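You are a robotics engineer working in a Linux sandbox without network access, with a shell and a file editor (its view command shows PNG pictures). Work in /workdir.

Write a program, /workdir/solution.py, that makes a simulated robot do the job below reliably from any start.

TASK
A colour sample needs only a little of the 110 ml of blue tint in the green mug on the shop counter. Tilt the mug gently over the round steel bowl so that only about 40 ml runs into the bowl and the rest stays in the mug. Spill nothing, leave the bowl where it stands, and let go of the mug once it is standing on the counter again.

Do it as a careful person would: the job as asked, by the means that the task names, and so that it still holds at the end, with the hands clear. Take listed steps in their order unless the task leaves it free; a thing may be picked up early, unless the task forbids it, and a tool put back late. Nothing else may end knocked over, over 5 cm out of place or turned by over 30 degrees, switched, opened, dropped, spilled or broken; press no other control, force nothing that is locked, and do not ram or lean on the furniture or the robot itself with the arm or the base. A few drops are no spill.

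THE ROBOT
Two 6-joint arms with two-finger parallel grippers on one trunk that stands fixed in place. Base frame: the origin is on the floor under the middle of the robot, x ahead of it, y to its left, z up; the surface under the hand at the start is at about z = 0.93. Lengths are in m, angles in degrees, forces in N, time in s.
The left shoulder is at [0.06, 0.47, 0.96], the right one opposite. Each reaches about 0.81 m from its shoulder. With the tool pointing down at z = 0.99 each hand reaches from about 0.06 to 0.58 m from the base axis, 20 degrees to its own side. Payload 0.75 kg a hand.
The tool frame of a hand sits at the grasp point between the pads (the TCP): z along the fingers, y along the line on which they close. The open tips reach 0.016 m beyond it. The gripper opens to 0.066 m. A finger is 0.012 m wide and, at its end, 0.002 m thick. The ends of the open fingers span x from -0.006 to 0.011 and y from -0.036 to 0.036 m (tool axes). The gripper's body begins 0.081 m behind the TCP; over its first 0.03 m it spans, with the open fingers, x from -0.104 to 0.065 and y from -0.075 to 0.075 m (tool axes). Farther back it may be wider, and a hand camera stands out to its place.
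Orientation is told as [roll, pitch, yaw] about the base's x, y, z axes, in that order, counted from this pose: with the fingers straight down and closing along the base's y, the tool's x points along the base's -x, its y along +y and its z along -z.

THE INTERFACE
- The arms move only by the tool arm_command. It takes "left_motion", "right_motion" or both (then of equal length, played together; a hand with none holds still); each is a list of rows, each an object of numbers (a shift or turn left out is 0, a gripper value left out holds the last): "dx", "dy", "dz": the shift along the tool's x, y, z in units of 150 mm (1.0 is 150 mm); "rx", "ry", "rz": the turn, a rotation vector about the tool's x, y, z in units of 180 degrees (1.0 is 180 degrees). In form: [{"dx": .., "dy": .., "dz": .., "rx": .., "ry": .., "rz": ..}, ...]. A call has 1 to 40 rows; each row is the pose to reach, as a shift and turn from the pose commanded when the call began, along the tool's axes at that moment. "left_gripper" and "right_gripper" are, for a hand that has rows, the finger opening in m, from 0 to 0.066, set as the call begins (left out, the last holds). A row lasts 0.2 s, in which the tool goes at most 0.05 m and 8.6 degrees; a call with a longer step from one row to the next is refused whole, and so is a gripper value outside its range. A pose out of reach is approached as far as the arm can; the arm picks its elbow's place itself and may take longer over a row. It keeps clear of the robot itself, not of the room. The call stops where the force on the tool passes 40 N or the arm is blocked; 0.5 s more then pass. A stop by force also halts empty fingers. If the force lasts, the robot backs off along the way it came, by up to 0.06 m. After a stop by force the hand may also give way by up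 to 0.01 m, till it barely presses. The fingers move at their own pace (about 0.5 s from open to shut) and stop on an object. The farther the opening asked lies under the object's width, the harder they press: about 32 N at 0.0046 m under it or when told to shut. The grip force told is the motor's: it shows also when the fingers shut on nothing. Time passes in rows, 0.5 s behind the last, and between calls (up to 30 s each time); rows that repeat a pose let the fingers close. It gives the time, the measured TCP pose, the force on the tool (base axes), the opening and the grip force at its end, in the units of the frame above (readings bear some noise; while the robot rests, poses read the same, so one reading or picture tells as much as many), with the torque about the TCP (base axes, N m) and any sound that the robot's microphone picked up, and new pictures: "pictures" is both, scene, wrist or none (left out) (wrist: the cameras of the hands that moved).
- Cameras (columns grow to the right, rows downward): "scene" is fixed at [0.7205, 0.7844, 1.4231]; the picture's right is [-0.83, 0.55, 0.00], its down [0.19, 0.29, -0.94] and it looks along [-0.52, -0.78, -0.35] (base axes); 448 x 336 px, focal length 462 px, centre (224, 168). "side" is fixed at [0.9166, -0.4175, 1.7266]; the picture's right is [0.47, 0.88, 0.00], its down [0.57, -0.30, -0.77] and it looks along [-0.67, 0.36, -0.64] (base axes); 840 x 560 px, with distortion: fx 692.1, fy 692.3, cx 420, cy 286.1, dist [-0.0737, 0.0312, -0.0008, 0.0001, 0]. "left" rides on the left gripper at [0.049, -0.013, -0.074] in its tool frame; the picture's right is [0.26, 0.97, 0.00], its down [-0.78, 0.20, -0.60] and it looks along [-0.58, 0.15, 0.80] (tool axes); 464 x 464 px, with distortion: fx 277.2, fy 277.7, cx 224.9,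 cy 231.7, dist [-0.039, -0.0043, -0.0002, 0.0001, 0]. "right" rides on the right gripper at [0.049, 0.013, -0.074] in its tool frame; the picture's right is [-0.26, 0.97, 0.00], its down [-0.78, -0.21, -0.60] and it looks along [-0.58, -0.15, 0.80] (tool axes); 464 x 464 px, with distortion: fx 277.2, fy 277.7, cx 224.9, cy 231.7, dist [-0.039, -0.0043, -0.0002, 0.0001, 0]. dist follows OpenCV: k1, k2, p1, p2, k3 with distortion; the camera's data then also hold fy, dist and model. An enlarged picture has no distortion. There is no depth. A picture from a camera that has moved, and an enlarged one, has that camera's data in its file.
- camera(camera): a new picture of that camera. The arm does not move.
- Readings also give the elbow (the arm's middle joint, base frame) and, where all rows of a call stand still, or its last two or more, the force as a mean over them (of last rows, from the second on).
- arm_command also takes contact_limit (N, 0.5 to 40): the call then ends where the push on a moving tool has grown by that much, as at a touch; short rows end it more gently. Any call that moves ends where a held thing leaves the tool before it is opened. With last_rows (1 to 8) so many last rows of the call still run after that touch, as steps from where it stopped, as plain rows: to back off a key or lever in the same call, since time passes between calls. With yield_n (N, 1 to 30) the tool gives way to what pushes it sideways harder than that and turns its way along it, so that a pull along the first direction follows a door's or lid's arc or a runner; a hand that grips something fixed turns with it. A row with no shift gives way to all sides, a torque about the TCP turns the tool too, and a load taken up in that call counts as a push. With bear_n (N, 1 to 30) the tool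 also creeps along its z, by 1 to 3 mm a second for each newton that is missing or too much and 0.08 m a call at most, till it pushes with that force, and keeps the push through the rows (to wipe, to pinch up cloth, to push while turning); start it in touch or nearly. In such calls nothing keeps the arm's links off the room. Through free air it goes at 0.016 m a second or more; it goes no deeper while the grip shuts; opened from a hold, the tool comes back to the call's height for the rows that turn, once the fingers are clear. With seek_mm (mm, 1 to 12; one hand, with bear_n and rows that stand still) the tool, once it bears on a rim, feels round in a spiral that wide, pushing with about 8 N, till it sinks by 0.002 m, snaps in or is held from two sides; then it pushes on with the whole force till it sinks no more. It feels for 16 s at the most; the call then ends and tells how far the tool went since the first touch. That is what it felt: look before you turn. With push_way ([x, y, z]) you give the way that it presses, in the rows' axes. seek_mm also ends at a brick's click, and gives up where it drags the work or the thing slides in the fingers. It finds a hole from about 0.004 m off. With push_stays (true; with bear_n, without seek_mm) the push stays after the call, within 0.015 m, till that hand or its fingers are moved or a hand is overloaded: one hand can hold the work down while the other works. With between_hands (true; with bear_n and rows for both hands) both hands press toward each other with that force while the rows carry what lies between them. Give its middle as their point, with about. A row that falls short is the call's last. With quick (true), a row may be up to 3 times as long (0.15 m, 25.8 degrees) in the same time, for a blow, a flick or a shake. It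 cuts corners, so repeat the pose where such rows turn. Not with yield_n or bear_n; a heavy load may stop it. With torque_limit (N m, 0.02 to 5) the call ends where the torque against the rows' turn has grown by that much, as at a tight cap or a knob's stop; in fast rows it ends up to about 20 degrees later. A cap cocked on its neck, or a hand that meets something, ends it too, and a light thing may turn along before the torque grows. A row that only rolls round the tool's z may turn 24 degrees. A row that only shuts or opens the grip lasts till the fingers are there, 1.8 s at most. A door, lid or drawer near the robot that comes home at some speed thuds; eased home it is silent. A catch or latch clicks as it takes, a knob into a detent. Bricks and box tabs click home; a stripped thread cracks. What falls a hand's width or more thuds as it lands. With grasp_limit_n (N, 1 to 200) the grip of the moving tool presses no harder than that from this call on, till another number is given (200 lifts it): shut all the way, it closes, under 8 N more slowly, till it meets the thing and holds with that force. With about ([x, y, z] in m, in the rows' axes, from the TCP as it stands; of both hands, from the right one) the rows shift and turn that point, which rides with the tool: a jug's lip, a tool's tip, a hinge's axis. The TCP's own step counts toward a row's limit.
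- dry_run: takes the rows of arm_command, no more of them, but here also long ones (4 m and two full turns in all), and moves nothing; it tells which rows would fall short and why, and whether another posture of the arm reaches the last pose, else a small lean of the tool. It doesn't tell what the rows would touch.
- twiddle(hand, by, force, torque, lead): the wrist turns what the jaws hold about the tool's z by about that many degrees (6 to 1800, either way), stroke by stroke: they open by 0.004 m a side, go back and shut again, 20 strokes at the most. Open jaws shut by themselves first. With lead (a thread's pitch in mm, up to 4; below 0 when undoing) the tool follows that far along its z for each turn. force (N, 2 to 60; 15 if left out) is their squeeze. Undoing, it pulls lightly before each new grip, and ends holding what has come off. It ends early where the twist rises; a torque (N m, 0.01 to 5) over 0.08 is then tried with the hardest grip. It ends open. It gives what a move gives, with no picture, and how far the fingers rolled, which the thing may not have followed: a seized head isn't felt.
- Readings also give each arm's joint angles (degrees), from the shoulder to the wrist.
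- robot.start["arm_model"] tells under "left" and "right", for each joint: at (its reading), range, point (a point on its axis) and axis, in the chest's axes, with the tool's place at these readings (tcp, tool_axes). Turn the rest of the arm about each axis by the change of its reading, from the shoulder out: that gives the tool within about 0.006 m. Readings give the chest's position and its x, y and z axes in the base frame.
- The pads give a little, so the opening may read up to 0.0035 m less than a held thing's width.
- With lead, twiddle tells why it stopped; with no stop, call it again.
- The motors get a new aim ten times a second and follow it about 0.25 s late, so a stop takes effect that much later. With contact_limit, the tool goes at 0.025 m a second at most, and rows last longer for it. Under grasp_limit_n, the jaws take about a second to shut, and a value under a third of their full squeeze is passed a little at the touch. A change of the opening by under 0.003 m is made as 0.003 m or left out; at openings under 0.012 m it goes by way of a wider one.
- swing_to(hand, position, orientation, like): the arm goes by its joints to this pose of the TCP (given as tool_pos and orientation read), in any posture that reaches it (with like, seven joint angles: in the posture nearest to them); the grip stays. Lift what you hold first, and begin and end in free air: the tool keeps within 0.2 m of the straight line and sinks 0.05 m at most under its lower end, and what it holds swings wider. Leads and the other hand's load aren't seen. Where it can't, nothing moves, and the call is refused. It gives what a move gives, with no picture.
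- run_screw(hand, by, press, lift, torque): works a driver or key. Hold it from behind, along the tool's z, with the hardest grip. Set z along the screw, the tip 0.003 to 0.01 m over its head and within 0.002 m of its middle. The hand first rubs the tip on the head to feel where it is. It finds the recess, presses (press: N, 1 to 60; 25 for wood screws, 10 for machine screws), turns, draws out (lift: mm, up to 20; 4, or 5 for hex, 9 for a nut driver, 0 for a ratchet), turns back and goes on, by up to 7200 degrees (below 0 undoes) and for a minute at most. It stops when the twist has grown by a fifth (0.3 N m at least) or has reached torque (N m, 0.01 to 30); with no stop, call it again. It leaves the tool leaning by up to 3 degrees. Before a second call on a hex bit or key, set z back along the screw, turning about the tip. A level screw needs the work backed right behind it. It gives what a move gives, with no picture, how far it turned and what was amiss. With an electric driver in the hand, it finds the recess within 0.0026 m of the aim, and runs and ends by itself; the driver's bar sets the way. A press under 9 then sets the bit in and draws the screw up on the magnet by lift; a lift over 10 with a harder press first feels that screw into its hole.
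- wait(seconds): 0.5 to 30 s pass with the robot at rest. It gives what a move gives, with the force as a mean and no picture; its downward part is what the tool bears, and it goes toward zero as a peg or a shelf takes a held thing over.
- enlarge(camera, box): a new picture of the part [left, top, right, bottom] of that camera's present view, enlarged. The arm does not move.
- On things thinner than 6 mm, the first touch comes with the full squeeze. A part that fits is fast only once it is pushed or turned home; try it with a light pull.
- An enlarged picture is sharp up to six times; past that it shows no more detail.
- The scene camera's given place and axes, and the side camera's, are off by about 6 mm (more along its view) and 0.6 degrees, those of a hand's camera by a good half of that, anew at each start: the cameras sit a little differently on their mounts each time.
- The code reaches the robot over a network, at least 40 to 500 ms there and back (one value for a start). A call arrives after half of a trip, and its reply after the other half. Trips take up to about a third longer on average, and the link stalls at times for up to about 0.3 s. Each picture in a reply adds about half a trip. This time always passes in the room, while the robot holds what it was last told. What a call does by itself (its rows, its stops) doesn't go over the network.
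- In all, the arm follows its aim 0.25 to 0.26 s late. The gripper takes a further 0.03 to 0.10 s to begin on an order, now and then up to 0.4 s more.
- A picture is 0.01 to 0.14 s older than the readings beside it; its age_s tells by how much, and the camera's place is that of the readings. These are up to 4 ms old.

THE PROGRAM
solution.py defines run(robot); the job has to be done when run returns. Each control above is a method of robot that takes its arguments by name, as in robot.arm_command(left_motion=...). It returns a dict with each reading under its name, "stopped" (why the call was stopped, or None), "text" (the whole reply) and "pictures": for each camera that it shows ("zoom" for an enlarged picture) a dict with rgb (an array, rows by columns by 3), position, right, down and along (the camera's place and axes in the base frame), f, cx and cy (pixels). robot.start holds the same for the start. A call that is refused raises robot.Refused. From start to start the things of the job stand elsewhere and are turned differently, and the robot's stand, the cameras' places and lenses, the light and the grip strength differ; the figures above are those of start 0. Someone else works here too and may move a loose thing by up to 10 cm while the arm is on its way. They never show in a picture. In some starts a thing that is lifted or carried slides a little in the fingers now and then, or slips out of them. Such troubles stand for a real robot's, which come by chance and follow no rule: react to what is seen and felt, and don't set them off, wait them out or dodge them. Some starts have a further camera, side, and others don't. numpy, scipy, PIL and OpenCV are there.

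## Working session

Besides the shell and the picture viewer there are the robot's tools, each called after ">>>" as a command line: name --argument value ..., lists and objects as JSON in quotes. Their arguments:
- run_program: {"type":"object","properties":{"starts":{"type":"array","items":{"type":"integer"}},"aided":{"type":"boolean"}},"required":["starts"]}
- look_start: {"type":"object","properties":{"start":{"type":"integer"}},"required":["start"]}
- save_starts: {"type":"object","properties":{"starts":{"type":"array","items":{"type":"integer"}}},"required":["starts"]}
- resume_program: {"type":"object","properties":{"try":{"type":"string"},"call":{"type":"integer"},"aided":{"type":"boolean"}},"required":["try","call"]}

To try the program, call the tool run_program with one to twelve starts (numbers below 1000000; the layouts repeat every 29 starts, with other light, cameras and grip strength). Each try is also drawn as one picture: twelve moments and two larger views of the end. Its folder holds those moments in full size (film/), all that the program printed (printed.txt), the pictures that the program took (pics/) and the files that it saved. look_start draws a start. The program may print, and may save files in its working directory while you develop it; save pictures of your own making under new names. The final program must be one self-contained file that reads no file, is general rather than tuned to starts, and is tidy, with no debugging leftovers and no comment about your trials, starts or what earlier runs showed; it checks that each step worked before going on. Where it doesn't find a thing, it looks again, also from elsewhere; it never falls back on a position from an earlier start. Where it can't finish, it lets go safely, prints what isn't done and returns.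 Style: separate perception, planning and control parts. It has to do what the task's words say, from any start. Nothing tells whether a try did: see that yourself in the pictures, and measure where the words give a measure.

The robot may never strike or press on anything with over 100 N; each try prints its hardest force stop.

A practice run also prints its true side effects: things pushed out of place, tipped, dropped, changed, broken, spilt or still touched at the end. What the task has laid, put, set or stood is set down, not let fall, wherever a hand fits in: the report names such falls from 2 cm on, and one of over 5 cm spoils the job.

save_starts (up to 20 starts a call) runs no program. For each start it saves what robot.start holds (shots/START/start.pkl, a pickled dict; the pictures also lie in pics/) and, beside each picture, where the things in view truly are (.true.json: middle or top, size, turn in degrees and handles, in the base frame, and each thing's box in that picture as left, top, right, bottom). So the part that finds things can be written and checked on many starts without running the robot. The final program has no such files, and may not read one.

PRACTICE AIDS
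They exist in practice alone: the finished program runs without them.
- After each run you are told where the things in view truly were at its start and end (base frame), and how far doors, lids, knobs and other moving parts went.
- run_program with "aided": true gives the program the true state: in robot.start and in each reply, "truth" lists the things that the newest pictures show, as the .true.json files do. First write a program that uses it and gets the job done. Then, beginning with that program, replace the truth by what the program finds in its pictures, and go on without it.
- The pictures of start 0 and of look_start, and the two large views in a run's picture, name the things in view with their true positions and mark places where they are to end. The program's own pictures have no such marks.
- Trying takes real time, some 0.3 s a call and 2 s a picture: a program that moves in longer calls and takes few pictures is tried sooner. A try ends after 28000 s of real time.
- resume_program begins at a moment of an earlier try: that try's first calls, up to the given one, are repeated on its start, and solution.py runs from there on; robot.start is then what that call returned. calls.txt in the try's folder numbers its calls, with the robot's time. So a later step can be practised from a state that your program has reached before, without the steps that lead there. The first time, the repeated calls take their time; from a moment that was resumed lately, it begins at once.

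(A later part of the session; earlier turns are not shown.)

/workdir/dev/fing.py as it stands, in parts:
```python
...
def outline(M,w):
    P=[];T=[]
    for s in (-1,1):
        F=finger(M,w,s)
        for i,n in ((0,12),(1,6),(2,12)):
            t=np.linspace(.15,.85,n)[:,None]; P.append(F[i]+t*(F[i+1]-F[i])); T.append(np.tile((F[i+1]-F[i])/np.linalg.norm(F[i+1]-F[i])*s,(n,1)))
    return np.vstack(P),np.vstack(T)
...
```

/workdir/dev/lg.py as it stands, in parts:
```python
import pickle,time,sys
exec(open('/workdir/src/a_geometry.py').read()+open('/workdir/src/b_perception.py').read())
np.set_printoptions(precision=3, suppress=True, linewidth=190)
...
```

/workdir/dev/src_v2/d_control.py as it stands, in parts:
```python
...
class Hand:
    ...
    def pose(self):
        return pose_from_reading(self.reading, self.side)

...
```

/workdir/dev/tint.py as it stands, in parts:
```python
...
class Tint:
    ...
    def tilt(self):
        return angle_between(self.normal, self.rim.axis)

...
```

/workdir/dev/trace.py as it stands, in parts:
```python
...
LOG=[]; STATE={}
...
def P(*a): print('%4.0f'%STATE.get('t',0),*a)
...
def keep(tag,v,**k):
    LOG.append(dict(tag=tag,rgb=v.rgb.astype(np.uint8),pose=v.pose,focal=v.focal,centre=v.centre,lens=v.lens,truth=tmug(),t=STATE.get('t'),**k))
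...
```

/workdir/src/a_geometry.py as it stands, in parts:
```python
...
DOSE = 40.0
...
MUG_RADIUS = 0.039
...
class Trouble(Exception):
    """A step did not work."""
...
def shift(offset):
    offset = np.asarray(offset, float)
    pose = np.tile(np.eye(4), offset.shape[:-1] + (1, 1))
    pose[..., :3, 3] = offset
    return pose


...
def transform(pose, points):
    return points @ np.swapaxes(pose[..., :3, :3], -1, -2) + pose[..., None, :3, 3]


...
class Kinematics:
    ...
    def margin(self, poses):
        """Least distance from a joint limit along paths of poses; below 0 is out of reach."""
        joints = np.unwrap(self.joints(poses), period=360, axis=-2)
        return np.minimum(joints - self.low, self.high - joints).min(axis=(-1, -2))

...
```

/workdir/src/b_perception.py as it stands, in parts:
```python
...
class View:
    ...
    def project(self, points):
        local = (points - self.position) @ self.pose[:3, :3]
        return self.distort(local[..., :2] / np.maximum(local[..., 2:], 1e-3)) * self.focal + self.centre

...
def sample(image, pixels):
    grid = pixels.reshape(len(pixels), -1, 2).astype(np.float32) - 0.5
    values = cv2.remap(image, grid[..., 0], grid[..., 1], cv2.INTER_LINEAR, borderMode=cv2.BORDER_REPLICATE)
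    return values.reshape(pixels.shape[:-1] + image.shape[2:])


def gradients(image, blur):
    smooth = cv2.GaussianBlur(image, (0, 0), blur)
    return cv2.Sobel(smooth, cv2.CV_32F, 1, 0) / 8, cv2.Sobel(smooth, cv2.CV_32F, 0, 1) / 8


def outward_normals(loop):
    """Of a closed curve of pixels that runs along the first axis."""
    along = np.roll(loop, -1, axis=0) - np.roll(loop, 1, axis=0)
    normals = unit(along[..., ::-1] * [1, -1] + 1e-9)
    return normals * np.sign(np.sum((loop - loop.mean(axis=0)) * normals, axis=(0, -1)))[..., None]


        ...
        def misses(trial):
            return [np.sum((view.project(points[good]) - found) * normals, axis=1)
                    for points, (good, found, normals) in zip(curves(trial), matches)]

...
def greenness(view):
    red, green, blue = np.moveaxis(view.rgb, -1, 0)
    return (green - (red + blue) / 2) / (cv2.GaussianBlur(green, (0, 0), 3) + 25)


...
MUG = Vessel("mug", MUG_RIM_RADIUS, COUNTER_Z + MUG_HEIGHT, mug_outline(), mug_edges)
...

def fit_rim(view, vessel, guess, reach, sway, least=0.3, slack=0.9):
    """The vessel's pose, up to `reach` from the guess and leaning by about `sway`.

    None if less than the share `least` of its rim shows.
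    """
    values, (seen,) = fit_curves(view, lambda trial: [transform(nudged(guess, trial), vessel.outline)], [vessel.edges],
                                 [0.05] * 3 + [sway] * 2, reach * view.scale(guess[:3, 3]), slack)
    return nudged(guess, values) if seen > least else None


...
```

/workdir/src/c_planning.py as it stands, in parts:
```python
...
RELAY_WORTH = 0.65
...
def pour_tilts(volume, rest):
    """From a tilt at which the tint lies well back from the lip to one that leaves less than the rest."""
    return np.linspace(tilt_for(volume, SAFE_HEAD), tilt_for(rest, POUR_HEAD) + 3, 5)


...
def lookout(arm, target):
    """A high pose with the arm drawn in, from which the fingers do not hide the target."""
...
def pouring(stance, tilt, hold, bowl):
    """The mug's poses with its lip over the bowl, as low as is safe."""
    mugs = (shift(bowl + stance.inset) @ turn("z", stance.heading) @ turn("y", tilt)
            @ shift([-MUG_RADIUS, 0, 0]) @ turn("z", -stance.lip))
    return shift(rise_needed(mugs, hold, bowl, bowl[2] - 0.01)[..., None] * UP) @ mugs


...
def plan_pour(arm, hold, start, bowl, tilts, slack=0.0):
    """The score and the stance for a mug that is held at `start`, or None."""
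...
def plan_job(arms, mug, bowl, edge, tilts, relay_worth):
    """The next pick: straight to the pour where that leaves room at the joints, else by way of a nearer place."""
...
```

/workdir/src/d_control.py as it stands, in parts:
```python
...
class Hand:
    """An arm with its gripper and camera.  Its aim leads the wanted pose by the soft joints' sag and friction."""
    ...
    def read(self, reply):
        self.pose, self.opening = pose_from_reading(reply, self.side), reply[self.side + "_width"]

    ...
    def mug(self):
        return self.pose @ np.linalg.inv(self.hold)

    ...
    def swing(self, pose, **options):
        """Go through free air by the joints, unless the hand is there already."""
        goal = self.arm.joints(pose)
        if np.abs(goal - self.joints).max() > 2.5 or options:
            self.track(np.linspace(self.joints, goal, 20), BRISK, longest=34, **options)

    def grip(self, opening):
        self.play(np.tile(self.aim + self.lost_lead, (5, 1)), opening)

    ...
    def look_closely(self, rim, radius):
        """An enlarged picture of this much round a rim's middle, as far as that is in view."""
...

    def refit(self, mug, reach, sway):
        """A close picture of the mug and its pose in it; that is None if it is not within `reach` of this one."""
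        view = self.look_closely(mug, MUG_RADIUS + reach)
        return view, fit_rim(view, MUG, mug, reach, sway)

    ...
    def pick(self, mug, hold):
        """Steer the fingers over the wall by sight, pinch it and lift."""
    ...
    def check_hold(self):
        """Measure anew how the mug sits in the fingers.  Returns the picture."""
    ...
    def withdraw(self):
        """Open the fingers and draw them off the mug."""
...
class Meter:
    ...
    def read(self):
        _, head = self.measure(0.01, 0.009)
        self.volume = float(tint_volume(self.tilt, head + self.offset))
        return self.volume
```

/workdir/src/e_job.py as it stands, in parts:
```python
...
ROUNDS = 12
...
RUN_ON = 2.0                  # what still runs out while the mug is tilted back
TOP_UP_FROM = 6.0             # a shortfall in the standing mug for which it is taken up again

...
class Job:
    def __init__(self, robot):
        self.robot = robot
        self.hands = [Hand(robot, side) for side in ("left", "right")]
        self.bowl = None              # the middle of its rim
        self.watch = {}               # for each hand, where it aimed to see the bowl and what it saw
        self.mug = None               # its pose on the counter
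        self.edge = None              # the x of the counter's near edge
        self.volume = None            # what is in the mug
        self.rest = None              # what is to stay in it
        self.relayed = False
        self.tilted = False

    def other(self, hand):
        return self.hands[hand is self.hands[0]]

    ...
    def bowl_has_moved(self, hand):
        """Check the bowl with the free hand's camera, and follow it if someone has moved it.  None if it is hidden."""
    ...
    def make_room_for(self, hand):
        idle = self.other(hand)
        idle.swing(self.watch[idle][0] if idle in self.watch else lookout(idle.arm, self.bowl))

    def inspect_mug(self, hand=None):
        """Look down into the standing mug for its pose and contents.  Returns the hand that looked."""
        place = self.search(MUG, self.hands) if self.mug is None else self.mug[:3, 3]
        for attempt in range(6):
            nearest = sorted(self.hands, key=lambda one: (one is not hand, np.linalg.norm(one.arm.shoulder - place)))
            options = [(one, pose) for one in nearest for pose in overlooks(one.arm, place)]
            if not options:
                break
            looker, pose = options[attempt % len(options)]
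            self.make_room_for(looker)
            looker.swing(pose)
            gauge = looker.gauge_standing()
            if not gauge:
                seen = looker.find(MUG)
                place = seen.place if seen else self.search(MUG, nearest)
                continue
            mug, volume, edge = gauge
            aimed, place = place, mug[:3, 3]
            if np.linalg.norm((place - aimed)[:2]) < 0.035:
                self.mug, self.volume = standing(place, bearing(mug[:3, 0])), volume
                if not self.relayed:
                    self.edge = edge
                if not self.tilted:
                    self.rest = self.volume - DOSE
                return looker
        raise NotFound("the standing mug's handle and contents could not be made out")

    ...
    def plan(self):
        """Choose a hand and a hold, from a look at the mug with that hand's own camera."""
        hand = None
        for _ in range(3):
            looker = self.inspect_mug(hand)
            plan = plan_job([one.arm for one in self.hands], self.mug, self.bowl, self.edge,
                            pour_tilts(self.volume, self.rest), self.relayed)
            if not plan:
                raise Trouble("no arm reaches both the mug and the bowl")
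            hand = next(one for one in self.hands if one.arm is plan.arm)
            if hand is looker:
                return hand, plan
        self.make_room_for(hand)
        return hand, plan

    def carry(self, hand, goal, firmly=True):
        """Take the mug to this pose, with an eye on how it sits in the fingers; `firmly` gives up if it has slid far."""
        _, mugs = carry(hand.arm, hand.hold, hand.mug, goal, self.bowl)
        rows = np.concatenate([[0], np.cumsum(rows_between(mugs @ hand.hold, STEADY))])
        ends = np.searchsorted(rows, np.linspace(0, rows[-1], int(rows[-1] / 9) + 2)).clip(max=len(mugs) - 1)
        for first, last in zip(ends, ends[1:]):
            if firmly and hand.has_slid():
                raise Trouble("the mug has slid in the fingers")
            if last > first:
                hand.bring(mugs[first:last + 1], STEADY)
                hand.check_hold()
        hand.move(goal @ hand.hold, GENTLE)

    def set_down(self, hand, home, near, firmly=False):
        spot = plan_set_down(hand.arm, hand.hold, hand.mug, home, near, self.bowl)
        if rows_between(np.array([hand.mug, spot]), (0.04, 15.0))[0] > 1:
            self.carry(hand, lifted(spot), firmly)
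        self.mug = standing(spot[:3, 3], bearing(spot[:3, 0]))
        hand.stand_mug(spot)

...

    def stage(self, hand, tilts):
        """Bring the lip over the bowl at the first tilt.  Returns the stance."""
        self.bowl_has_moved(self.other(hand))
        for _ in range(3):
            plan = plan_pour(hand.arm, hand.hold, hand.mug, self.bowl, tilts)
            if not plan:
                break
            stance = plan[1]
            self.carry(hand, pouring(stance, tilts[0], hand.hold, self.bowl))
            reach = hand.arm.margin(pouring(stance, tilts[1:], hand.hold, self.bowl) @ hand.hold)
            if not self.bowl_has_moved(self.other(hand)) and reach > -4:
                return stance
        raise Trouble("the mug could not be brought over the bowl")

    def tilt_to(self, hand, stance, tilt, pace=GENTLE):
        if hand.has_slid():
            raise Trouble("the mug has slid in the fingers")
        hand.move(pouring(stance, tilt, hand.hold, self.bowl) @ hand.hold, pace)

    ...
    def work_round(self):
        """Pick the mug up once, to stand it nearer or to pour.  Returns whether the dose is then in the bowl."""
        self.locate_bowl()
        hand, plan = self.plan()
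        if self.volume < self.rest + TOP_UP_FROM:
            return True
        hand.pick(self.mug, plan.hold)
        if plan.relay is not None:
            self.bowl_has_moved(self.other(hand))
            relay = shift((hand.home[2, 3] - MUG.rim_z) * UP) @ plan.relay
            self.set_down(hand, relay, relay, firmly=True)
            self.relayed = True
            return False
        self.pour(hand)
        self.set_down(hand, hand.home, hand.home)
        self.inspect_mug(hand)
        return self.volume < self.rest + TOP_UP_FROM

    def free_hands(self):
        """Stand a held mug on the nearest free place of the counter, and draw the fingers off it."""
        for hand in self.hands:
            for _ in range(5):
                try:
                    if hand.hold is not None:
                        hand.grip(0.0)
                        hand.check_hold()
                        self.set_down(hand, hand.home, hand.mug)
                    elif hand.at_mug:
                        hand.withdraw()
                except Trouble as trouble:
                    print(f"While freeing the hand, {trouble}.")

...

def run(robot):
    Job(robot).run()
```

```bash
cd /workdir; cp -r src dev/src_v4; python3 - <<'E'
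import re
p='src/b_perception.py'; s=open(p).read()
s=s.replace('''def fit_rim(view, vessel, guess, reach, sway, least=0.3, slack=0.9):''','''def likeliest_rim(view, mug, reach):
    """The mug's pose shifted by up to `reach`, so that its rim lies best on an edge from white to green."""
    across = slice(-reach, reach, 0.0015)
    offsets = np.mgrid[across, across, -reach:reach:5j].reshape(3, -1).T @ view.pose[:3, :3].T
    pixels = view.project(transform(mug, MUG.outline[::4])[:, None] + offsets)
    normals = outward_normals(pixels)
    dx, dy = (sample(slope, pixels) for slope in gradients(greenness(view), 2.0))
    rise = dx * normals[..., 0] + dy * normals[..., 1] - 2 * np.abs(dx * normals[..., 1] - dy * normals[..., 0])
    white = sample(view.rgb, pixels - 5 * normals)
    white = white.min(axis=-1) > 0.62 * white.max(axis=-1)
    return shift(offsets[(rise.clip(0, 0.01) * white).sum(axis=0).argmax()]) @ mug


def fit_rim(view, vessel, guess, reach, sway, least=0.3, slack=0.9):''')
open(p,'w').write(s)

p='src/d_control.py'; s=open(p).read()
s=s.replace('''    def refit(self, mug, reach, sway):''','''    def sight_held(self, mug):
        """The pose of the mug that the other hand holds about there, or None."""
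        guess = likeliest_rim(self.look_closely(mug, MUG_RADIUS + 0.05), mug, 0.045)
        return fit_rim(self.look_closely(guess, MUG_RADIUS + 0.012), MUG, guess, 0.005, 3.0, 0.45)

    def refit(self, mug, reach, sway):''')
open(p,'w').write(s)

p='src/e_job.py'; s=open(p).read()
s=s.replace('''        self.relayed = False
        self.tilted = False
''','''        self.relay_worth = RELAY_WORTH
        self.touched = False
        self.tilted = False
''')
s=s.replace('''                if not self.relayed:
                    self.edge = edge''','''                if not self.touched:
                    self.edge = edge''')
a=s.index('        hand = None\n        for _ in range(3):\n            looker'); b=s.index('    def carry(self')
s=s[:a]+'''        hand = plan = None
        for _ in range(3):
            looker = self.inspect_mug(hand)
            plan = plan_job([one.arm for one in self.hands], self.mug, self.bowl, self.edge,
                            pour_tilts(self.volume, self.rest), self.relay_worth) or plan
            hand = next(one for one in self.hands if one.arm is plan.arm) if plan else self.other(looker)
            if hand is looker:
                break
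        if not plan:
            raise Trouble("no arm reaches both the mug and the bowl")
        self.make_room_for(hand)
        return hand, plan

'''+s[b:]
a=s.index('    def stage(self'); b=s.index('    def tilt_to(self')
s=s[:a]+'''    def lip_is_off(self, hand):
        """Check the held mug against the bowl with the free hand's camera, and note by how much the arm misses."""
        watcher = self.other(hand)
        if watcher not in self.watch:
            return False
        expected = shift(self.watch[watcher][1].raw_place - self.bowl) @ hand.mug
        seen = watcher.sight_held(expected)
        if seen is None or np.linalg.norm((seen - expected)[:3, 3]) > 0.06:
            return False
        miss = (seen - expected)[:3, 3] * [1, 1, 0]
        if np.linalg.norm(miss - hand.arm.miss) < LIP_TOLERANCE:
            return False
        hand.arm.miss = miss
        return True

    def stage(self, hand, tilts):
        """Bring the lip over the bowl at the first tilt.  Returns the stance."""
        self.bowl_has_moved(self.other(hand))
        for _ in range(5):
            plan = plan_pour(hand.arm, hand.hold, hand.mug, self.bowl, tilts, HOLDING_SLACK)
            if not plan:
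                break
            stance = plan[1]
            self.carry(hand, pouring(stance, tilts[0], hand.hold, self.bowl))
            reach = hand.arm.margin(pouring(stance, tilts[1:], hand.hold, self.bowl) @ hand.hold)
            if not self.bowl_has_moved(self.other(hand)) and not self.lip_is_off(hand) and reach > -HOLDING_SLACK - 2:
                return stance
        self.relay_worth = 1 / RELAY_WORTH
        raise Trouble("the mug could not be brought over the bowl")

'''+s[b:]
s=s.replace('''        hand.pick(self.mug, plan.hold)
''','''        self.touched = True
        hand.pick(self.mug, plan.hold)
''')
s=s.replace('''            self.relayed = True
''','''            self.relay_worth = 0.01
''')
a=s.index('    def free_hands(self'); b=s.index('def run(robot)')
s=s[:a]+'''    def free(self, hand):
        """Stand a held mug on the nearest free place of the counter, and draw the fingers off it."""
        for _ in range(ROUNDS):
            try:
                if hand.hold is not None:
                    hand.grip(0.0)
                    hand.check_hold()
                    self.set_down(hand, hand.home, hand.mug)
                elif hand.at_mug:
                    hand.withdraw()
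            except Trouble as trouble:
                print(f"While freeing the hand, {trouble}.")

    def park(self, hand):
        try:
            if hand.at_mug:
                print(f"The {hand.side} hand could not be freed from the mug.")
            else:
                hand.swing(lookout(hand.arm, hand.arm.shoulder + [0.4, 0, 0]))
        except Trouble as trouble:
            print(f"While drawing back, {trouble}.")

    def run(self):
        done = False
        for _ in range(ROUNDS):
            try:
                done = self.work_round()
            except Trouble as trouble:
                print(f"Beginning anew: {trouble}.")
            except NotFound as trouble:
                print(f"Giving up: {trouble}.")
                break
            for hand in self.hands:
                self.free(hand)
            if done or any(hand.at_mug for hand in self.hands):
                break
        for hand in self.hands:
            self.park(hand)
        poured = self.rest + DOSE - self.volume if self.tilted else 0.0
        print(f"{'Done' if done else 'Not done'}: about {poured:.0f} ml of {DOSE:.0f} ml have been poured.")


'''+s[b:]
s=s.replace('''TOP_UP_FROM = 6.0 ''','''HOLDING_SLACK = 5.0           # of the joints' reserve that may be used up once the mug is held
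LIP_TOLERANCE = 0.01
TOP_UP_FROM = 6.0 ''')
open(p,'w').write(s)
E
cat > dev/e12.py <<'E'
_lr=likeliest_rim
def likeliest_rim(view,mug,reach):
    g=_lr(view,mug,reach); keep('coarse',view,mug=mug,out=g); return g
_sh=Hand.sight_held
def _sh2(h,mug):
    lc=Hand.look_closely; vs=[]
    def lc2(s,*a): v=lc(s,*a); vs.append(v); return v
    Hand.look_closely=lc2
    try: o=_sh(h,mug)
    finally: Hand.look_closely=lc
    j=STATE['job']; o2=j.other(h)
    keep('fine',vs[-1],mug=mug,out=o,guess=LOG[-1]['out'],held=o2.mug,bowl=j.bowl,raw=j.watch[h][1].raw_place,side=o2.side)
    P('BOWL lip',None if o is None else ((o-mug)[:3,3]*1e3).round(),'coarse',((LOG[-1]['guess']-mug)[:3,3]*1e3).round())
    return o
Hand.sight_held=_sh2
_ji=Job.__init__
def _ji2(j,r): _ji(j,r); STATE['job']=j
Job.__init__=_ji2
E
./build.sh dev/trace.py dev/e12.py; cat dev/pe2.py; timeout 500 python3 dev/pe2.py "[21,26,27]" 2>&1 | tail -20
```

```text
from pe import *
from truth import things
from multiprocessing import Pool
L={s:(m,b) for s,m,b in layouts()}
def edge(s):
    T=things(s); x=[t['centre'][0]-.325 for t in T if 'dish' in t['name']]+[t['centre'][0]-.30 for t in T if t['name']=='coat button']
    return min(x) if x else .36
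def job(s):
    m,b=L[s]; o=[]
    for dm,db,V in(((0,0),(0,0),75),((0,0),(0,0),110),((.022,-.015),(.005,-.01),110),((.022,-.015),(.022,-.015),110),((-.02,.015),(0,0.01),110)):
        o.append(ev(shift([*dm,0])@m,b+[*db,0],V,edge(s)+dm[0]+.006))
    return '%d e%.2f '%(s,edge(s))+' '.join(o)
if __name__=='__main__':
    print('\n'.join(Pool(2).map(job,eval(sys.argv[1]))))
21 e0.36 L7.3 L4.4>R6.0 L0.6>R0.9 L3.9>R5.4 L5.9>R6.0
26 e0.31 L2.3>R13.5 L2.3>R13.3 L3.9>R13.3 L3.9>R13.3 L7.4>R13.3
27 e0.31 L8.8 L7.8>R12.8 NO NO L7.8>R12.6
```

>>> run_program --starts '[123,137,26,27,7,0,1,4]' --aided true

```text
start 123: the program ran to its end; ended at 351 s after 256 calls; force stops 7, the hardest at 40 N; side effects: none; picture: runs/021_start123/film.png
truly, at the start (base frame, m): mug middle [0.512, 0.189, 0.977], turned 84.0 degrees; cleaner bowl middle [0.436, -0.102, 0.965], turned -34.0 degrees; coat button middle [0.66, -0.49, 0.937], turned 0.0 degrees; coat button middle [0.66, -0.53, 0.937], turned 0.0 degrees; ribbon reel middle [0.675, 0.516, 0.944], turned 0.0 degrees; coat button middle [0.66, -0.57, 0.937], turned 0.0 degrees; ribbon reel middle [0.675, 0.401, 0.944], turned 0.0 degrees; button blank middle [0.663, -0.36, 0.937], turned 0.0 degrees; coat button middle [0.66, -0.61, 0.937], turned 0.0 degrees
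truly, at the end (base frame, m): mug middle [0.445, 0.03, 0.977], turned 3.0 degrees; cleaner bowl middle [0.43, -0.101, 0.965], turned -31.0 degrees
truly, parts that move: wool winder crank turns from 0 (shut) to 360 (open) degrees: -0 at the start, -0 to -0 on the way, -0 at the end; wool winder turntable turns from 0 (shut) to 360 (open) degrees: -0 at the start, -0 to -0 on the way, -0 at the end; ribbon meter crank turns from 0 (shut) to 360 (open) degrees: -0 at the start, -0 to -0 on the way, -0 at the end; eyelet press lever turns from 0 (shut) to 55 (open) degrees: -0 at the start, -0 to -0 on the way, -0 at the end; eyelet press ram slides from 0 (shut) to 37 (open) mm: 0 at the start, 0 to 0 on the way, 0 at the end
  25 mug left [0.502 0.173] hdl 88 V 108.6 rest 68.6
  25 plan left score 4.7 az -80 (array([0.412, 0.173]), 90)
  88 mug left [0.406 0.175] hdl 94 V 108.2 rest 68.2
  88 plan left score 7.2 az 60 False
 124 BOWL lip [-23. -20.   3.] coarse [ -3.  -2. -12.]
 128 BOWL lip [-24. -22.   5.] coarse [-16. -17.   2.]
 128 stance lip 125 heading 170 inset 31 [50. 56. 62. 68. 74.]
Beginning anew: the left arm was stopped: stopped in row 8 (left hand): the force on the tool passed its limit at 40 N (the readin
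While freeing the hand, the left arm was stopped: stopped in row 7 (left hand): the force on the tool passed its limit at 40 N (th
While freeing the hand, the left arm was stopped: stopped in row 6 (left hand): the force on the tool passed its limit at 40 N (th
While freeing the hand, the left arm was stopped: stopped in row 5 (left hand): the force on the tool passed its limit at 40 N (th
While freeing the hand, the left arm was stopped: stopped in row 4 (left hand): the force on the tool passed its limit at 40 N (th
While freeing the hand, the left arm was stopped: stopped in row 5 (left hand): the force on the tool passed its limit at 40 N (th
 184 mug left [0.414 0.039] hdl 10 V 107.5 rest 68.2
 184 plan left score 8.8 az 60 False
 210 BOWL lip [-21. -21.   6.] coarse [-15. -16.   3.]
 210 stance lip 140 heading 180 inset 35 [50. 56. 62. 68. 74.]
Beginning anew: the left arm was stopped: stopped in row 6 (left hand): the force on the tool passed its limit at 40 N (the readin
 256 mug left [0.418 0.034] hdl -0 V 107.9 rest 68.2
 256 plan left score 6.5 az 60 False
 284 BOWL lip [-26. -20.   5.] coarse [-18. -15.   1.]
 284 stance lip 125 heading 170 inset 31 [50. 56. 62. 68. 74.]
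 311 V 69.7 tilt 72.2 head 3.8
 339 mug left [0.42  0.036] hdl 4 V 69.8 rest 68.2
Done: about 38 ml of 40 ml have been poured.

start 137: the program ran to its end; ended at 205 s after 129 calls; force stops 0; side effects: none; picture: runs/021_start137/film.png
truly, at the start (base frame, m): mug middle [0.495, 0.131, 0.977], turned -172.0 degrees; cleaner bowl middle [0.464, -0.108, 0.965], turned 130.0 degrees; ribbon reel middle [0.632, 0.46, 0.944], turned 0.0 degrees; wool cone middle [0.632, 0.315, 0.99], turned 0.0 degrees; ribbon reel middle [0.632, 0.575, 0.944], turned 0.0 degrees; coat button middle [0.66, -0.49, 0.937], turned 0.0 degrees; coat button middle [0.66, -0.53, 0.937], turned 0.0 degrees; coat button middle [0.66, -0.57, 0.937], turned 0.0 degrees; button blank middle [0.663, -0.36, 0.937], turned 0.0 degrees; coat button middle [0.66, -0.61, 0.937], turned 0.0 degrees
truly, at the end (base frame, m): mug middle [0.418, 0.026, 0.977], turned 178.0 degrees; cleaner bowl middle [0.464, -0.108, 0.965], turned 130.0 degrees
truly, parts that move: wool winder crank turns from 0 (shut) to 360 (open) degrees: -0 at the start, -0 to -0 on the way, -0 at the end; wool winder turntable turns from 0 (shut) to 360 (open) degrees: -0 at the start, -0 to -0 on the way, -0 at the end; ribbon meter crank turns from 0 (shut) to 360 (open) degrees: -0 at the start, -0 to -0 on the way, -0 at the end; eyelet press lever turns from 0 (shut) to 55 (open) degrees: -0 at the start, -0 to -0 on the way, -0 at the end; eyelet press ram slides from 0 (shut) to 37 (open) mm: 0 at the start, 0 to 0 on the way, 0 at the end; eyelet press punch slides from 0 (shut) to 10 (open) mm: -0 at the start, -0 to -0 on the way, -0 at the end
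  22 mug left [0.517 0.132] hdl -172 V 109.8 rest 69.8
  22 plan left score 4.8 az -110 (array([0.423, 0.016]), -170)
  71 mug left [0.428 0.018] hdl -166 V 109.7 rest 69.7
  85 mug right [0.425 0.023] hdl -168 V 109.0 rest 69.0
  88 plan right score 3.3 az 110 False
 129 BOWL lip [-15.   6.   5.] coarse [-7. -5.  0.]
 132 BOWL lip [-15.   6.   7.] coarse [-6. -4.  2.]
 132 stance lip -170 heading 120 inset 16 [50. 56. 62. 68. 74.]
 153 V 68.9 tilt 70.0 head 1.7
 195 mug right [0.434 0.028] hdl 178 V 69.5 rest 69.0
Done: about 40 ml of 40 ml have been poured.

start 26: the program ran to its end; ended at 225 s after 150 calls; force stops 0; side effects: none; picture: runs/021_start26/film.png
truly, at the start (base frame, m): mug middle [0.439, 0.321, 0.977], turned -74.0 degrees; cleaner bowl middle [0.435, -0.165, 0.965], turned 33.0 degrees; button blank middle [0.613, -0.46, 0.937], turned 0.0 degrees; button blank middle [0.613, -0.4, 0.937], turned 0.0 degrees; coat button middle [0.61, -0.59, 0.937], turned 0.0 degrees; wool cone middle [0.625, 0.219, 0.99], turned 0.0 degrees; blank dish middle [0.635, -0.425, 0.941], turned 90.0 degrees; coat button middle [0.61, -0.63, 0.937], turned 0.0 degrees; leather disc middle [0.656, -0.46, 0.935], turned 0.0 degrees; leather disc middle [0.656, -0.4, 0.935], turned 0.0 degrees; wool cone middle [0.625, 0.334, 0.99], turned 0.0 degrees; coat button middle [0.61, -0.67, 0.937], turned 0.0 degrees; coat button middle [0.66, -0.59, 0.937], turned 0.0 degrees; button dish middle [0.635, -0.65, 0.941], turned 90.0 degrees
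truly, at the end (base frame, m): mug middle [0.387, -0.034, 0.977], turned -37.0 degrees; cleaner bowl middle [0.435, -0.165, 0.965], turned 33.0 degrees
truly, parts that move: ribbon meter crank turns from 0 (shut) to 360 (open) degrees: -0 at the start, -0 to -0 on the way, -0 at the end; ribbon pinch lever turns from 0 (shut) to 60 (open) degrees: 0 at the start, 0 to 0 on the way, 0 at the end; ribbon meter turntable turns from 0 (shut) to 360 (open) degrees: -0 at the start, -0 to -0 on the way, -0 at the end; wool winder crank turns from 0 (shut) to 360 (open) degrees: -0 at the start, -0 to -0 on the way, -0 at the end; eyelet press lever turns from 0 (shut) to 55 (open) degrees: -0 at the start, -0 to -0 on the way, -0 at the end; eyelet press ram slides from 0 (shut) to 37 (open) mm: 0 at the start, 0 to 0 on the way, 0 at the end; eyelet press punch slides from 0 (shut) to 10 (open) mm: -0 at the start, -0 to -0 on the way, -0 at the end; button press lever turns from 0 (shut) to 55 (open) degrees: -0 at the start, -0 to -0 on the way, -0 at the end
  24 mug left [0.434 0.343] hdl -80 V 85.3 rest 45.3
  24 plan left score 2.4 az 110 (array([ 0.373, -0.018]), -40)
 115 mug right [ 0.377 -0.019] hdl -38 V 85.6 rest 45.6
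 115 plan right score 13.5 az -60 False
 141 BOWL HIDDEN [ 0.434 -0.174  1.   ]
 153 BOWL lip [-20.  -9.   1.] coarse [ -7. -29.  -9.]
 157 BOWL lip [-18. -11.   2.] coarse [ -6. -29.  -6.]
 157 stance lip -155 heading 130 inset 22 [54. 60. 67. 73. 79.]
 176 V 47.1 tilt 73.6 head 0.4
 215 mug right [ 0.377 -0.018] hdl -38 V 46.2 rest 45.6
Done: about 39 ml of 40 ml have been poured.

start 27: the program ran to its end; ended at 237 s after 134 calls; force stops 0; side effects: none; picture: runs/021_start27/film.png
truly, at the start (base frame, m): mug middle [0.511, 0.129, 0.977], turned 50.0 degrees; cleaner bowl middle [0.403, -0.138, 0.965], turned -62.0 degrees; button blank middle [0.613, -0.45, 0.937], turned 0.0 degrees; button blank middle [0.613, -0.51, 0.937], turned 0.0 degrees; blank dish middle [0.635, -0.475, 0.941], turned 90.0 degrees; coat button middle [0.61, -0.64, 0.937], turned 0.0 degrees; leather disc middle [0.656, -0.45, 0.935], turned 0.0 degrees; leather disc middle [0.656, -0.51, 0.935], turned 0.0 degrees; ribbon reel middle [0.67, 0.425, 0.944], turned 0.0 degrees; leather luggage tag middle [0.62, -0.295, 0.931], turned 90.0 degrees; coat button middle [0.61, -0.68, 0.937], turned 0.0 degrees
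truly, at the end (base frame, m): mug middle [0.384, 0.04, 0.977], turned 46.0 degrees; cleaner bowl middle [0.403, -0.138, 0.965], turned -62.0 degrees
truly, parts that move: ribbon meter crank turns from 0 (shut) to 360 (open) degrees: -0 at the start, -0 to -0 on the way, -0 at the end; wool winder crank turns from 0 (shut) to 360 (open) degrees: -0 at the start, -0 to -0 on the way, -0 at the end; wool winder turntable turns from 0 (shut) to 360 (open) degrees: -0 at the start, -0 to -0 on the way, -0 at the end; ribbon meter turntable turns from 0 (shut) to 360 (open) degrees: -0 at the start, -0 to -0 on the way, -0 at the end; eyelet press lever turns from 0 (shut) to 55 (open) degrees: -0 at the start, -0 to -0 on the way, -0 at the end
  28 mug left [0.501 0.119] hdl 48 V 96.2 rest 56.2
  28 plan left score 7.8 az 60 (array([0.371, 0.04 ]), 50)
  87 mug left [0.371 0.039] hdl 46 V 96.3 rest 56.3
 102 mug right [0.365 0.019] hdl 52 V 93.5 rest 53.5
 102 plan right score 13.4 az -120 False
 148 BOWL lip [-22.  22.  12.] coarse [-18.  15.   9.]
 154 BOWL lip [-21.  22.  11.] coarse [-17.  15.   9.]
 154 stance lip -155 heading 130 inset 31 [53. 59. 65. 71. 77.]
 180 V 51.6 tilt 73.4 head 1.2
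 225 mug right [0.366 0.011] hdl 48 V 49.3 rest 53.5
Done: about 44 ml of 40 ml have been poured.

start 7: the program ran to its end; ended at 238 s after 133 calls; force stops 0; side effects: none; picture: runs/021_start7/film.png
truly, at the start (base frame, m): mug middle [0.512, 0.189, 0.977], turned 84.0 degrees; cleaner bowl middle [0.436, -0.102, 0.965], turned -34.0 degrees; coat button middle [0.66, -0.49, 0.937], turned 0.0 degrees; coat button middle [0.66, -0.53, 0.937], turned 0.0 degrees; ribbon reel middle [0.675, 0.516, 0.944], turned 0.0 degrees; coat button middle [0.66, -0.57, 0.937], turned 0.0 degrees; ribbon reel middle [0.675, 0.401, 0.944], turned 0.0 degrees; button blank middle [0.663, -0.36, 0.937], turned 0.0 degrees; coat button middle [0.66, -0.61, 0.937], turned 0.0 degrees
truly, at the end (base frame, m): mug middle [0.414, 0.192, 0.977], turned 86.0 degrees; cleaner bowl middle [0.436, -0.102, 0.965], turned -34.0 degrees
truly, parts that move: wool winder crank turns from 0 (shut) to 360 (open) degrees: -0 at the start, -0 to -0 on the way, -0 at the end; wool winder turntable turns from 0 (shut) to 360 (open) degrees: -0 at the start, -0 to -0 on the way, -0 at the end; ribbon meter crank turns from 0 (shut) to 360 (open) degrees: -0 at the start, -0 to -0 on the way, -0 at the end; eyelet press lever turns from 0 (shut) to 55 (open) degrees: -0 at the start, -0 to -0 on the way, -0 at the end; eyelet press ram slides from 0 (shut) to 37 (open) mm: 0 at the start, 0 to 0 on the way, 0 at the end
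  30 mug left [0.501 0.172] hdl 88 V 83.4 rest 43.4
  30 plan left score 6.5 az -70 (array([0.411, 0.172]), 90)
 103 mug left [0.402 0.174] hdl 92 V 83.7 rest 43.7
 103 plan left score 10.0 az 60 False
 147 BOWL lip [-26. -22.   3.] coarse [-18. -15.  -1.]
 154 BOWL lip [-23. -23.   6.] coarse [-16. -17.   1.]
 154 stance lip 140 heading 180 inset 37 [54. 61. 67. 73. 80.]
 185 V 42.1 tilt 75.7 head 1.2
 224 mug left [0.402 0.175] hdl 90 V 40.6 rest 43.7
Done: about 43 ml of 40 ml have been poured.

start 0: the program ran to its end; ended at 181 s after 121 calls; force stops 0; side effects: none; picture: runs/021_start0/film.png
truly, at the start (base frame, m): mug middle [0.403, 0.245, 0.977], turned 70.0 degrees; cleaner bowl middle [0.437, -0.097, 0.965], turned 26.0 degrees; button blank middle [0.563, -0.46, 0.937], turned 0.0 degrees; ribbon reel middle [0.575, 0.463, 0.944], turned 0.0 degrees; button blank middle [0.563, -0.4, 0.937], turned 0.0 degrees; wool cone middle [0.575, 0.318, 0.99], turned 0.0 degrees; coat button middle [0.56, -0.59, 0.937], turned 0.0 degrees; blank dish middle [0.585, -0.425, 0.941], turned 90.0 degrees; ribbon reel middle [0.575, 0.578, 0.944], turned 0.0 degrees; coat button middle [0.56, -0.63, 0.937], turned 0.0 degrees; leather disc middle [0.606, -0.46, 0.935], turned 0.0 degrees; leather disc middle [0.606, -0.4, 0.935], turned 0.0 degrees; coat button middle [0.56, -0.67, 0.937], turned 0.0 degrees; coat button middle [0.61, -0.59, 0.937], turned 0.0 degrees; button dish middle [0.585, -0.65, 0.941], turned 90.0 degrees; coat button middle [0.61, -0.63, 0.937], turned 0.0 degrees
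truly, at the end (base frame, m): mug middle [0.419, 0.129, 0.977], turned 37.0 degrees; cleaner bowl middle [0.437, -0.097, 0.965], turned 26.0 degrees; button blank middle [0.563, -0.46, 0.937], turned 0.0 degrees; button blank middle [0.563, -0.4, 0.937], turned 0.0 degrees
truly, parts that move: ribbon meter crank turns from 0 (shut) to 360 (open) degrees: -0 at the start, -0 to -0 on the way, -0 at the end; wool winder crank turns from 0 (shut) to 360 (open) degrees: -0 at the start, -0 to -0 on the way, -0 at the end; ribbon meter turntable turns from 0 (shut) to 360 (open) degrees: -0 at the start, -0 to -0 on the way, -0 at the end; wool winder turntable turns from 0 (shut) to 360 (open) degrees: -0 at the start, -0 to -0 on the way, -0 at the end; eyelet press lever turns from 0 (shut) to 55 (open) degrees: -0 at the start, -0 to -0 on the way, -0 at the end; eyelet press ram slides from 0 (shut) to 37 (open) mm: 0 at the start, 0 to 0 on the way, 0 at the end; eyelet press punch slides from 0 (shut) to 10 (open) mm: -0 at the start, -0 to -0 on the way, -0 at the end
  22 mug left [0.402 0.234] hdl 68 V 91.0 rest 51.0
  22 plan left score 8.8 az 60 False
Beginning anew: the mug has slid in the fingers.
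  75 mug left [0.41  0.123] hdl 36 V 90.2 rest 50.2
  75 plan left score 8.8 az 90 False
 107 BOWL lip [-2. -0.  1.] coarse [-1.  1. -0.]
 107 stance lip 125 heading 160 inset 12 [53. 59. 66. 72. 78.]
 135 V 49.5 tilt 74.4 head 1.6
 168 mug left [0.409 0.122] hdl 36 V 45.3 rest 50.2
Done: about 45 ml of 40 ml have been poured.

start 1: the program ran to its end; ended at 432 s after 286 calls; force stops 0; side effects: none; picture: runs/021_start1/film.png
truly, at the start (base frame, m): mug middle [0.407, 0.217, 0.977], turned 71.0 degrees; cleaner bowl middle [0.38, -0.138, 0.965], turned 128.0 degrees; button blank middle [0.563, -0.46, 0.937], turned 0.0 degrees; button blank middle [0.563, -0.4, 0.937], turned 0.0 degrees; coat button middle [0.56, -0.59, 0.937], turned 0.0 degrees; blank dish middle [0.585, -0.425, 0.941], turned 90.0 degrees; coat button middle [0.56, -0.63, 0.937], turned 0.0 degrees; leather disc middle [0.606, -0.46, 0.935], turned 0.0 degrees; leather disc middle [0.606, -0.4, 0.935], turned 0.0 degrees; coat button middle [0.56, -0.67, 0.937], turned 0.0 degrees; coat button middle [0.61, -0.59, 0.937], turned 0.0 degrees; wool cone middle [0.632, 0.215, 0.99], turned 0.0 degrees; button dish middle [0.585, -0.65, 0.941], turned 90.0 degrees; wool cone middle [0.632, 0.1, 0.99], turned 0.0 degrees; coat button middle [0.61, -0.63, 0.937], turned 0.0 degrees; coat button middle [0.56, -0.71, 0.937], turned 0.0 degrees
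truly, at the end (base frame, m): mug middle [0.394, 0.022, 0.977], turned 61.0 degrees; cleaner bowl middle [0.38, -0.138, 0.965], turned 128.0 degrees
truly, parts that move: ribbon meter crank turns from 0 (shut) to 360 (open) degrees: -0 at the start, -0 to -0 on the way, -0 at the end; wool winder crank turns from 0 (shut) to 360 (open) degrees: -0 at the start, -0 to -0 on the way, -0 at the end; ribbon meter turntable turns from 0 (shut) to 360 (open) degrees: -0 at the start, -0 to -0 on the way, -0 at the end; ribbon meter zero key slides from 0 (shut) to 3 (open) mm: -0 at the start, -0 to -0 on the way, -0 at the end; wool winder turntable turns from 0 (shut) to 360 (open) degrees: -0 at the start, -0 to -0 on the way, -0 at the end; eyelet press lever turns from 0 (shut) to 55 (open) degrees: -0 at the start, -0 to -0 on the way, -0 at the end; eyelet press ram slides from 0 (shut) to 37 (open) mm: 0 at the start, 0 to 0 on the way, 0 at the end; button press lever turns from 0 (shut) to 55 (open) degrees: -0 at the start, -0 to -0 on the way, -0 at the end
  26 mug left [0.393 0.209] hdl 76 V 99.2 rest 59.2
  26 plan left score 7.8 az -70 (array([0.384, 0.022]), 80)
  93 mug left [0.381 0.029] hdl 78 V 99.3 rest 59.3
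 108 mug right [0.385 0.016] hdl 76 V 99.2 rest 59.2
 108 plan right score 13.4 az -150 False
 149 BOWL lip [-3. 10.  7.] coarse [ 14. -17.  -6.]
 154 BOWL lip [-4. 10.  6.] coarse [1. 1. 1.]
 154 stance lip -140 heading 150 inset 10 [51. 58. 64. 70. 76.]
 236 V 89.9 tilt 71.4 head 6.6
 277 mug right [0.384 0.005] hdl 70 V 82.4 rest 59.2
 294 mug left [0.382 0.019] hdl 68 V 81.8 rest 59.2
 309 mug right [0.384 0.005] hdl 70 V 81.5 rest 59.2
 309 plan right score 13.6 az -150 False
 340 BOWL MOVED [ 0.366 -0.119  1.   ]
 351 BOWL MOVED [ 0.376 -0.142  1.   ]
 355 BOWL lip [-4. 11.  6.] coarse [1. 1. 1.]
 355 stance lip -155 heading 140 inset 10 [55. 60. 65. 71. 76.]
 380 V 60.2 tilt 72.4 head 2.1
 421 mug right [0.383 0.005] hdl 64 V 61.6 rest 59.2
Done: about 38 ml of 40 ml have been poured.

start 4: the program ran to its end; ended at 217 s after 130 calls; force stops 0; side effects: none; picture: runs/021_start4/film.png
truly, at the start (base frame, m): mug middle [0.398, 0.166, 0.977], turned -44.0 degrees; cleaner bowl middle [0.379, -0.173, 0.965], turned 120.0 degrees; button blank middle [0.563, -0.46, 0.937], turned 0.0 degrees; ribbon reel middle [0.575, 0.475, 0.944], turned 0.0 degrees; button blank middle [0.563, -0.4, 0.937], turned 0.0 degrees; wool cone middle [0.575, 0.33, 0.99], turned 0.0 degrees; coat button middle [0.56, -0.59, 0.937], turned 0.0 degrees; blank dish middle [0.585, -0.425, 0.941], turned 90.0 degrees; ribbon reel middle [0.575, 0.59, 0.944], turned 0.0 degrees; coat button middle [0.56, -0.63, 0.937], turned 0.0 degrees; leather disc middle [0.606, -0.46, 0.935], turned 0.0 degrees; leather disc middle [0.606, -0.4, 0.935], turned 0.0 degrees; coat button middle [0.56, -0.67, 0.937], turned 0.0 degrees; coat button middle [0.61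, -0.59, 0.937], turned 0.0 degrees; button dish middle [0.585, -0.65, 0.941], turned 90.0 degrees; coat button middle [0.61, -0.63, 0.937], turned 0.0 degrees
truly, at the end (base frame, m): mug middle [0.386, -0.024, 0.977], turned -31.0 degrees; cleaner bowl middle [0.379, -0.173, 0.965], turned 120.0 degrees
truly, parts that move: ribbon meter crank turns from 0 (shut) to 360 (open) degrees: -0 at the start, -0 to -0 on the way, -0 at the end; wool winder crank turns from 0 (shut) to 360 (open) degrees: -0 at the start, -0 to -0 on the way, -0 at the end; ribbon meter turntable turns from 0 (shut) to 360 (open) degrees: -0 at the start, -0 to -0 on the way, -0 at the end; wool winder turntable turns from 0 (shut) to 360 (open) degrees: -0 at the start, -0 to -0 on the way, -0 at the end; ribbon meter zero key slides from 0 (shut) to 3 (open) mm: -0 at the start, -0 to -0 on the way, -0 at the end; eyelet press lever turns from 0 (shut) to 55 (open) degrees: -0 at the start, -0 to -0 on the way, -0 at the end; eyelet press ram slides from 0 (shut) to 37 (open) mm: 0 at the start, 0 to 0 on the way, 0 at the end; eyelet press punch slides from 0 (shut) to 10 (open) mm: -0 at the start, -0 to -0 on the way, -0 at the end
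  28 mug left [0.385 0.18 ] hdl -46 V 81.9 rest 41.9
  28 plan left score 7.8 az 120 (array([ 0.37 , -0.011]), -40)
  84 mug right [ 0.368 -0.015] hdl -34 V 81.8 rest 41.8
  84 plan right score 13.6 az -60 False
 115 BOWL MOVED [ 0.364 -0.16   1.   ]
 127 BOWL MOVED [ 0.374 -0.18   1.   ]
 132 BOWL lip [-20.  14.  11.] coarse [-20.  14.  11.]
 137 BOWL lip [-20.  14.  11.] coarse [-19.  14.  11.]
 137 stance lip -155 heading 140 inset 24 [55. 61. 68. 74. 80.]
 163 V 43.4 tilt 76.9 head 2.6
 205 mug right [ 0.368 -0.016] hdl -32 V 40.9 rest 41.8
Done: about 41 ml of 40 ml have been poured.
```

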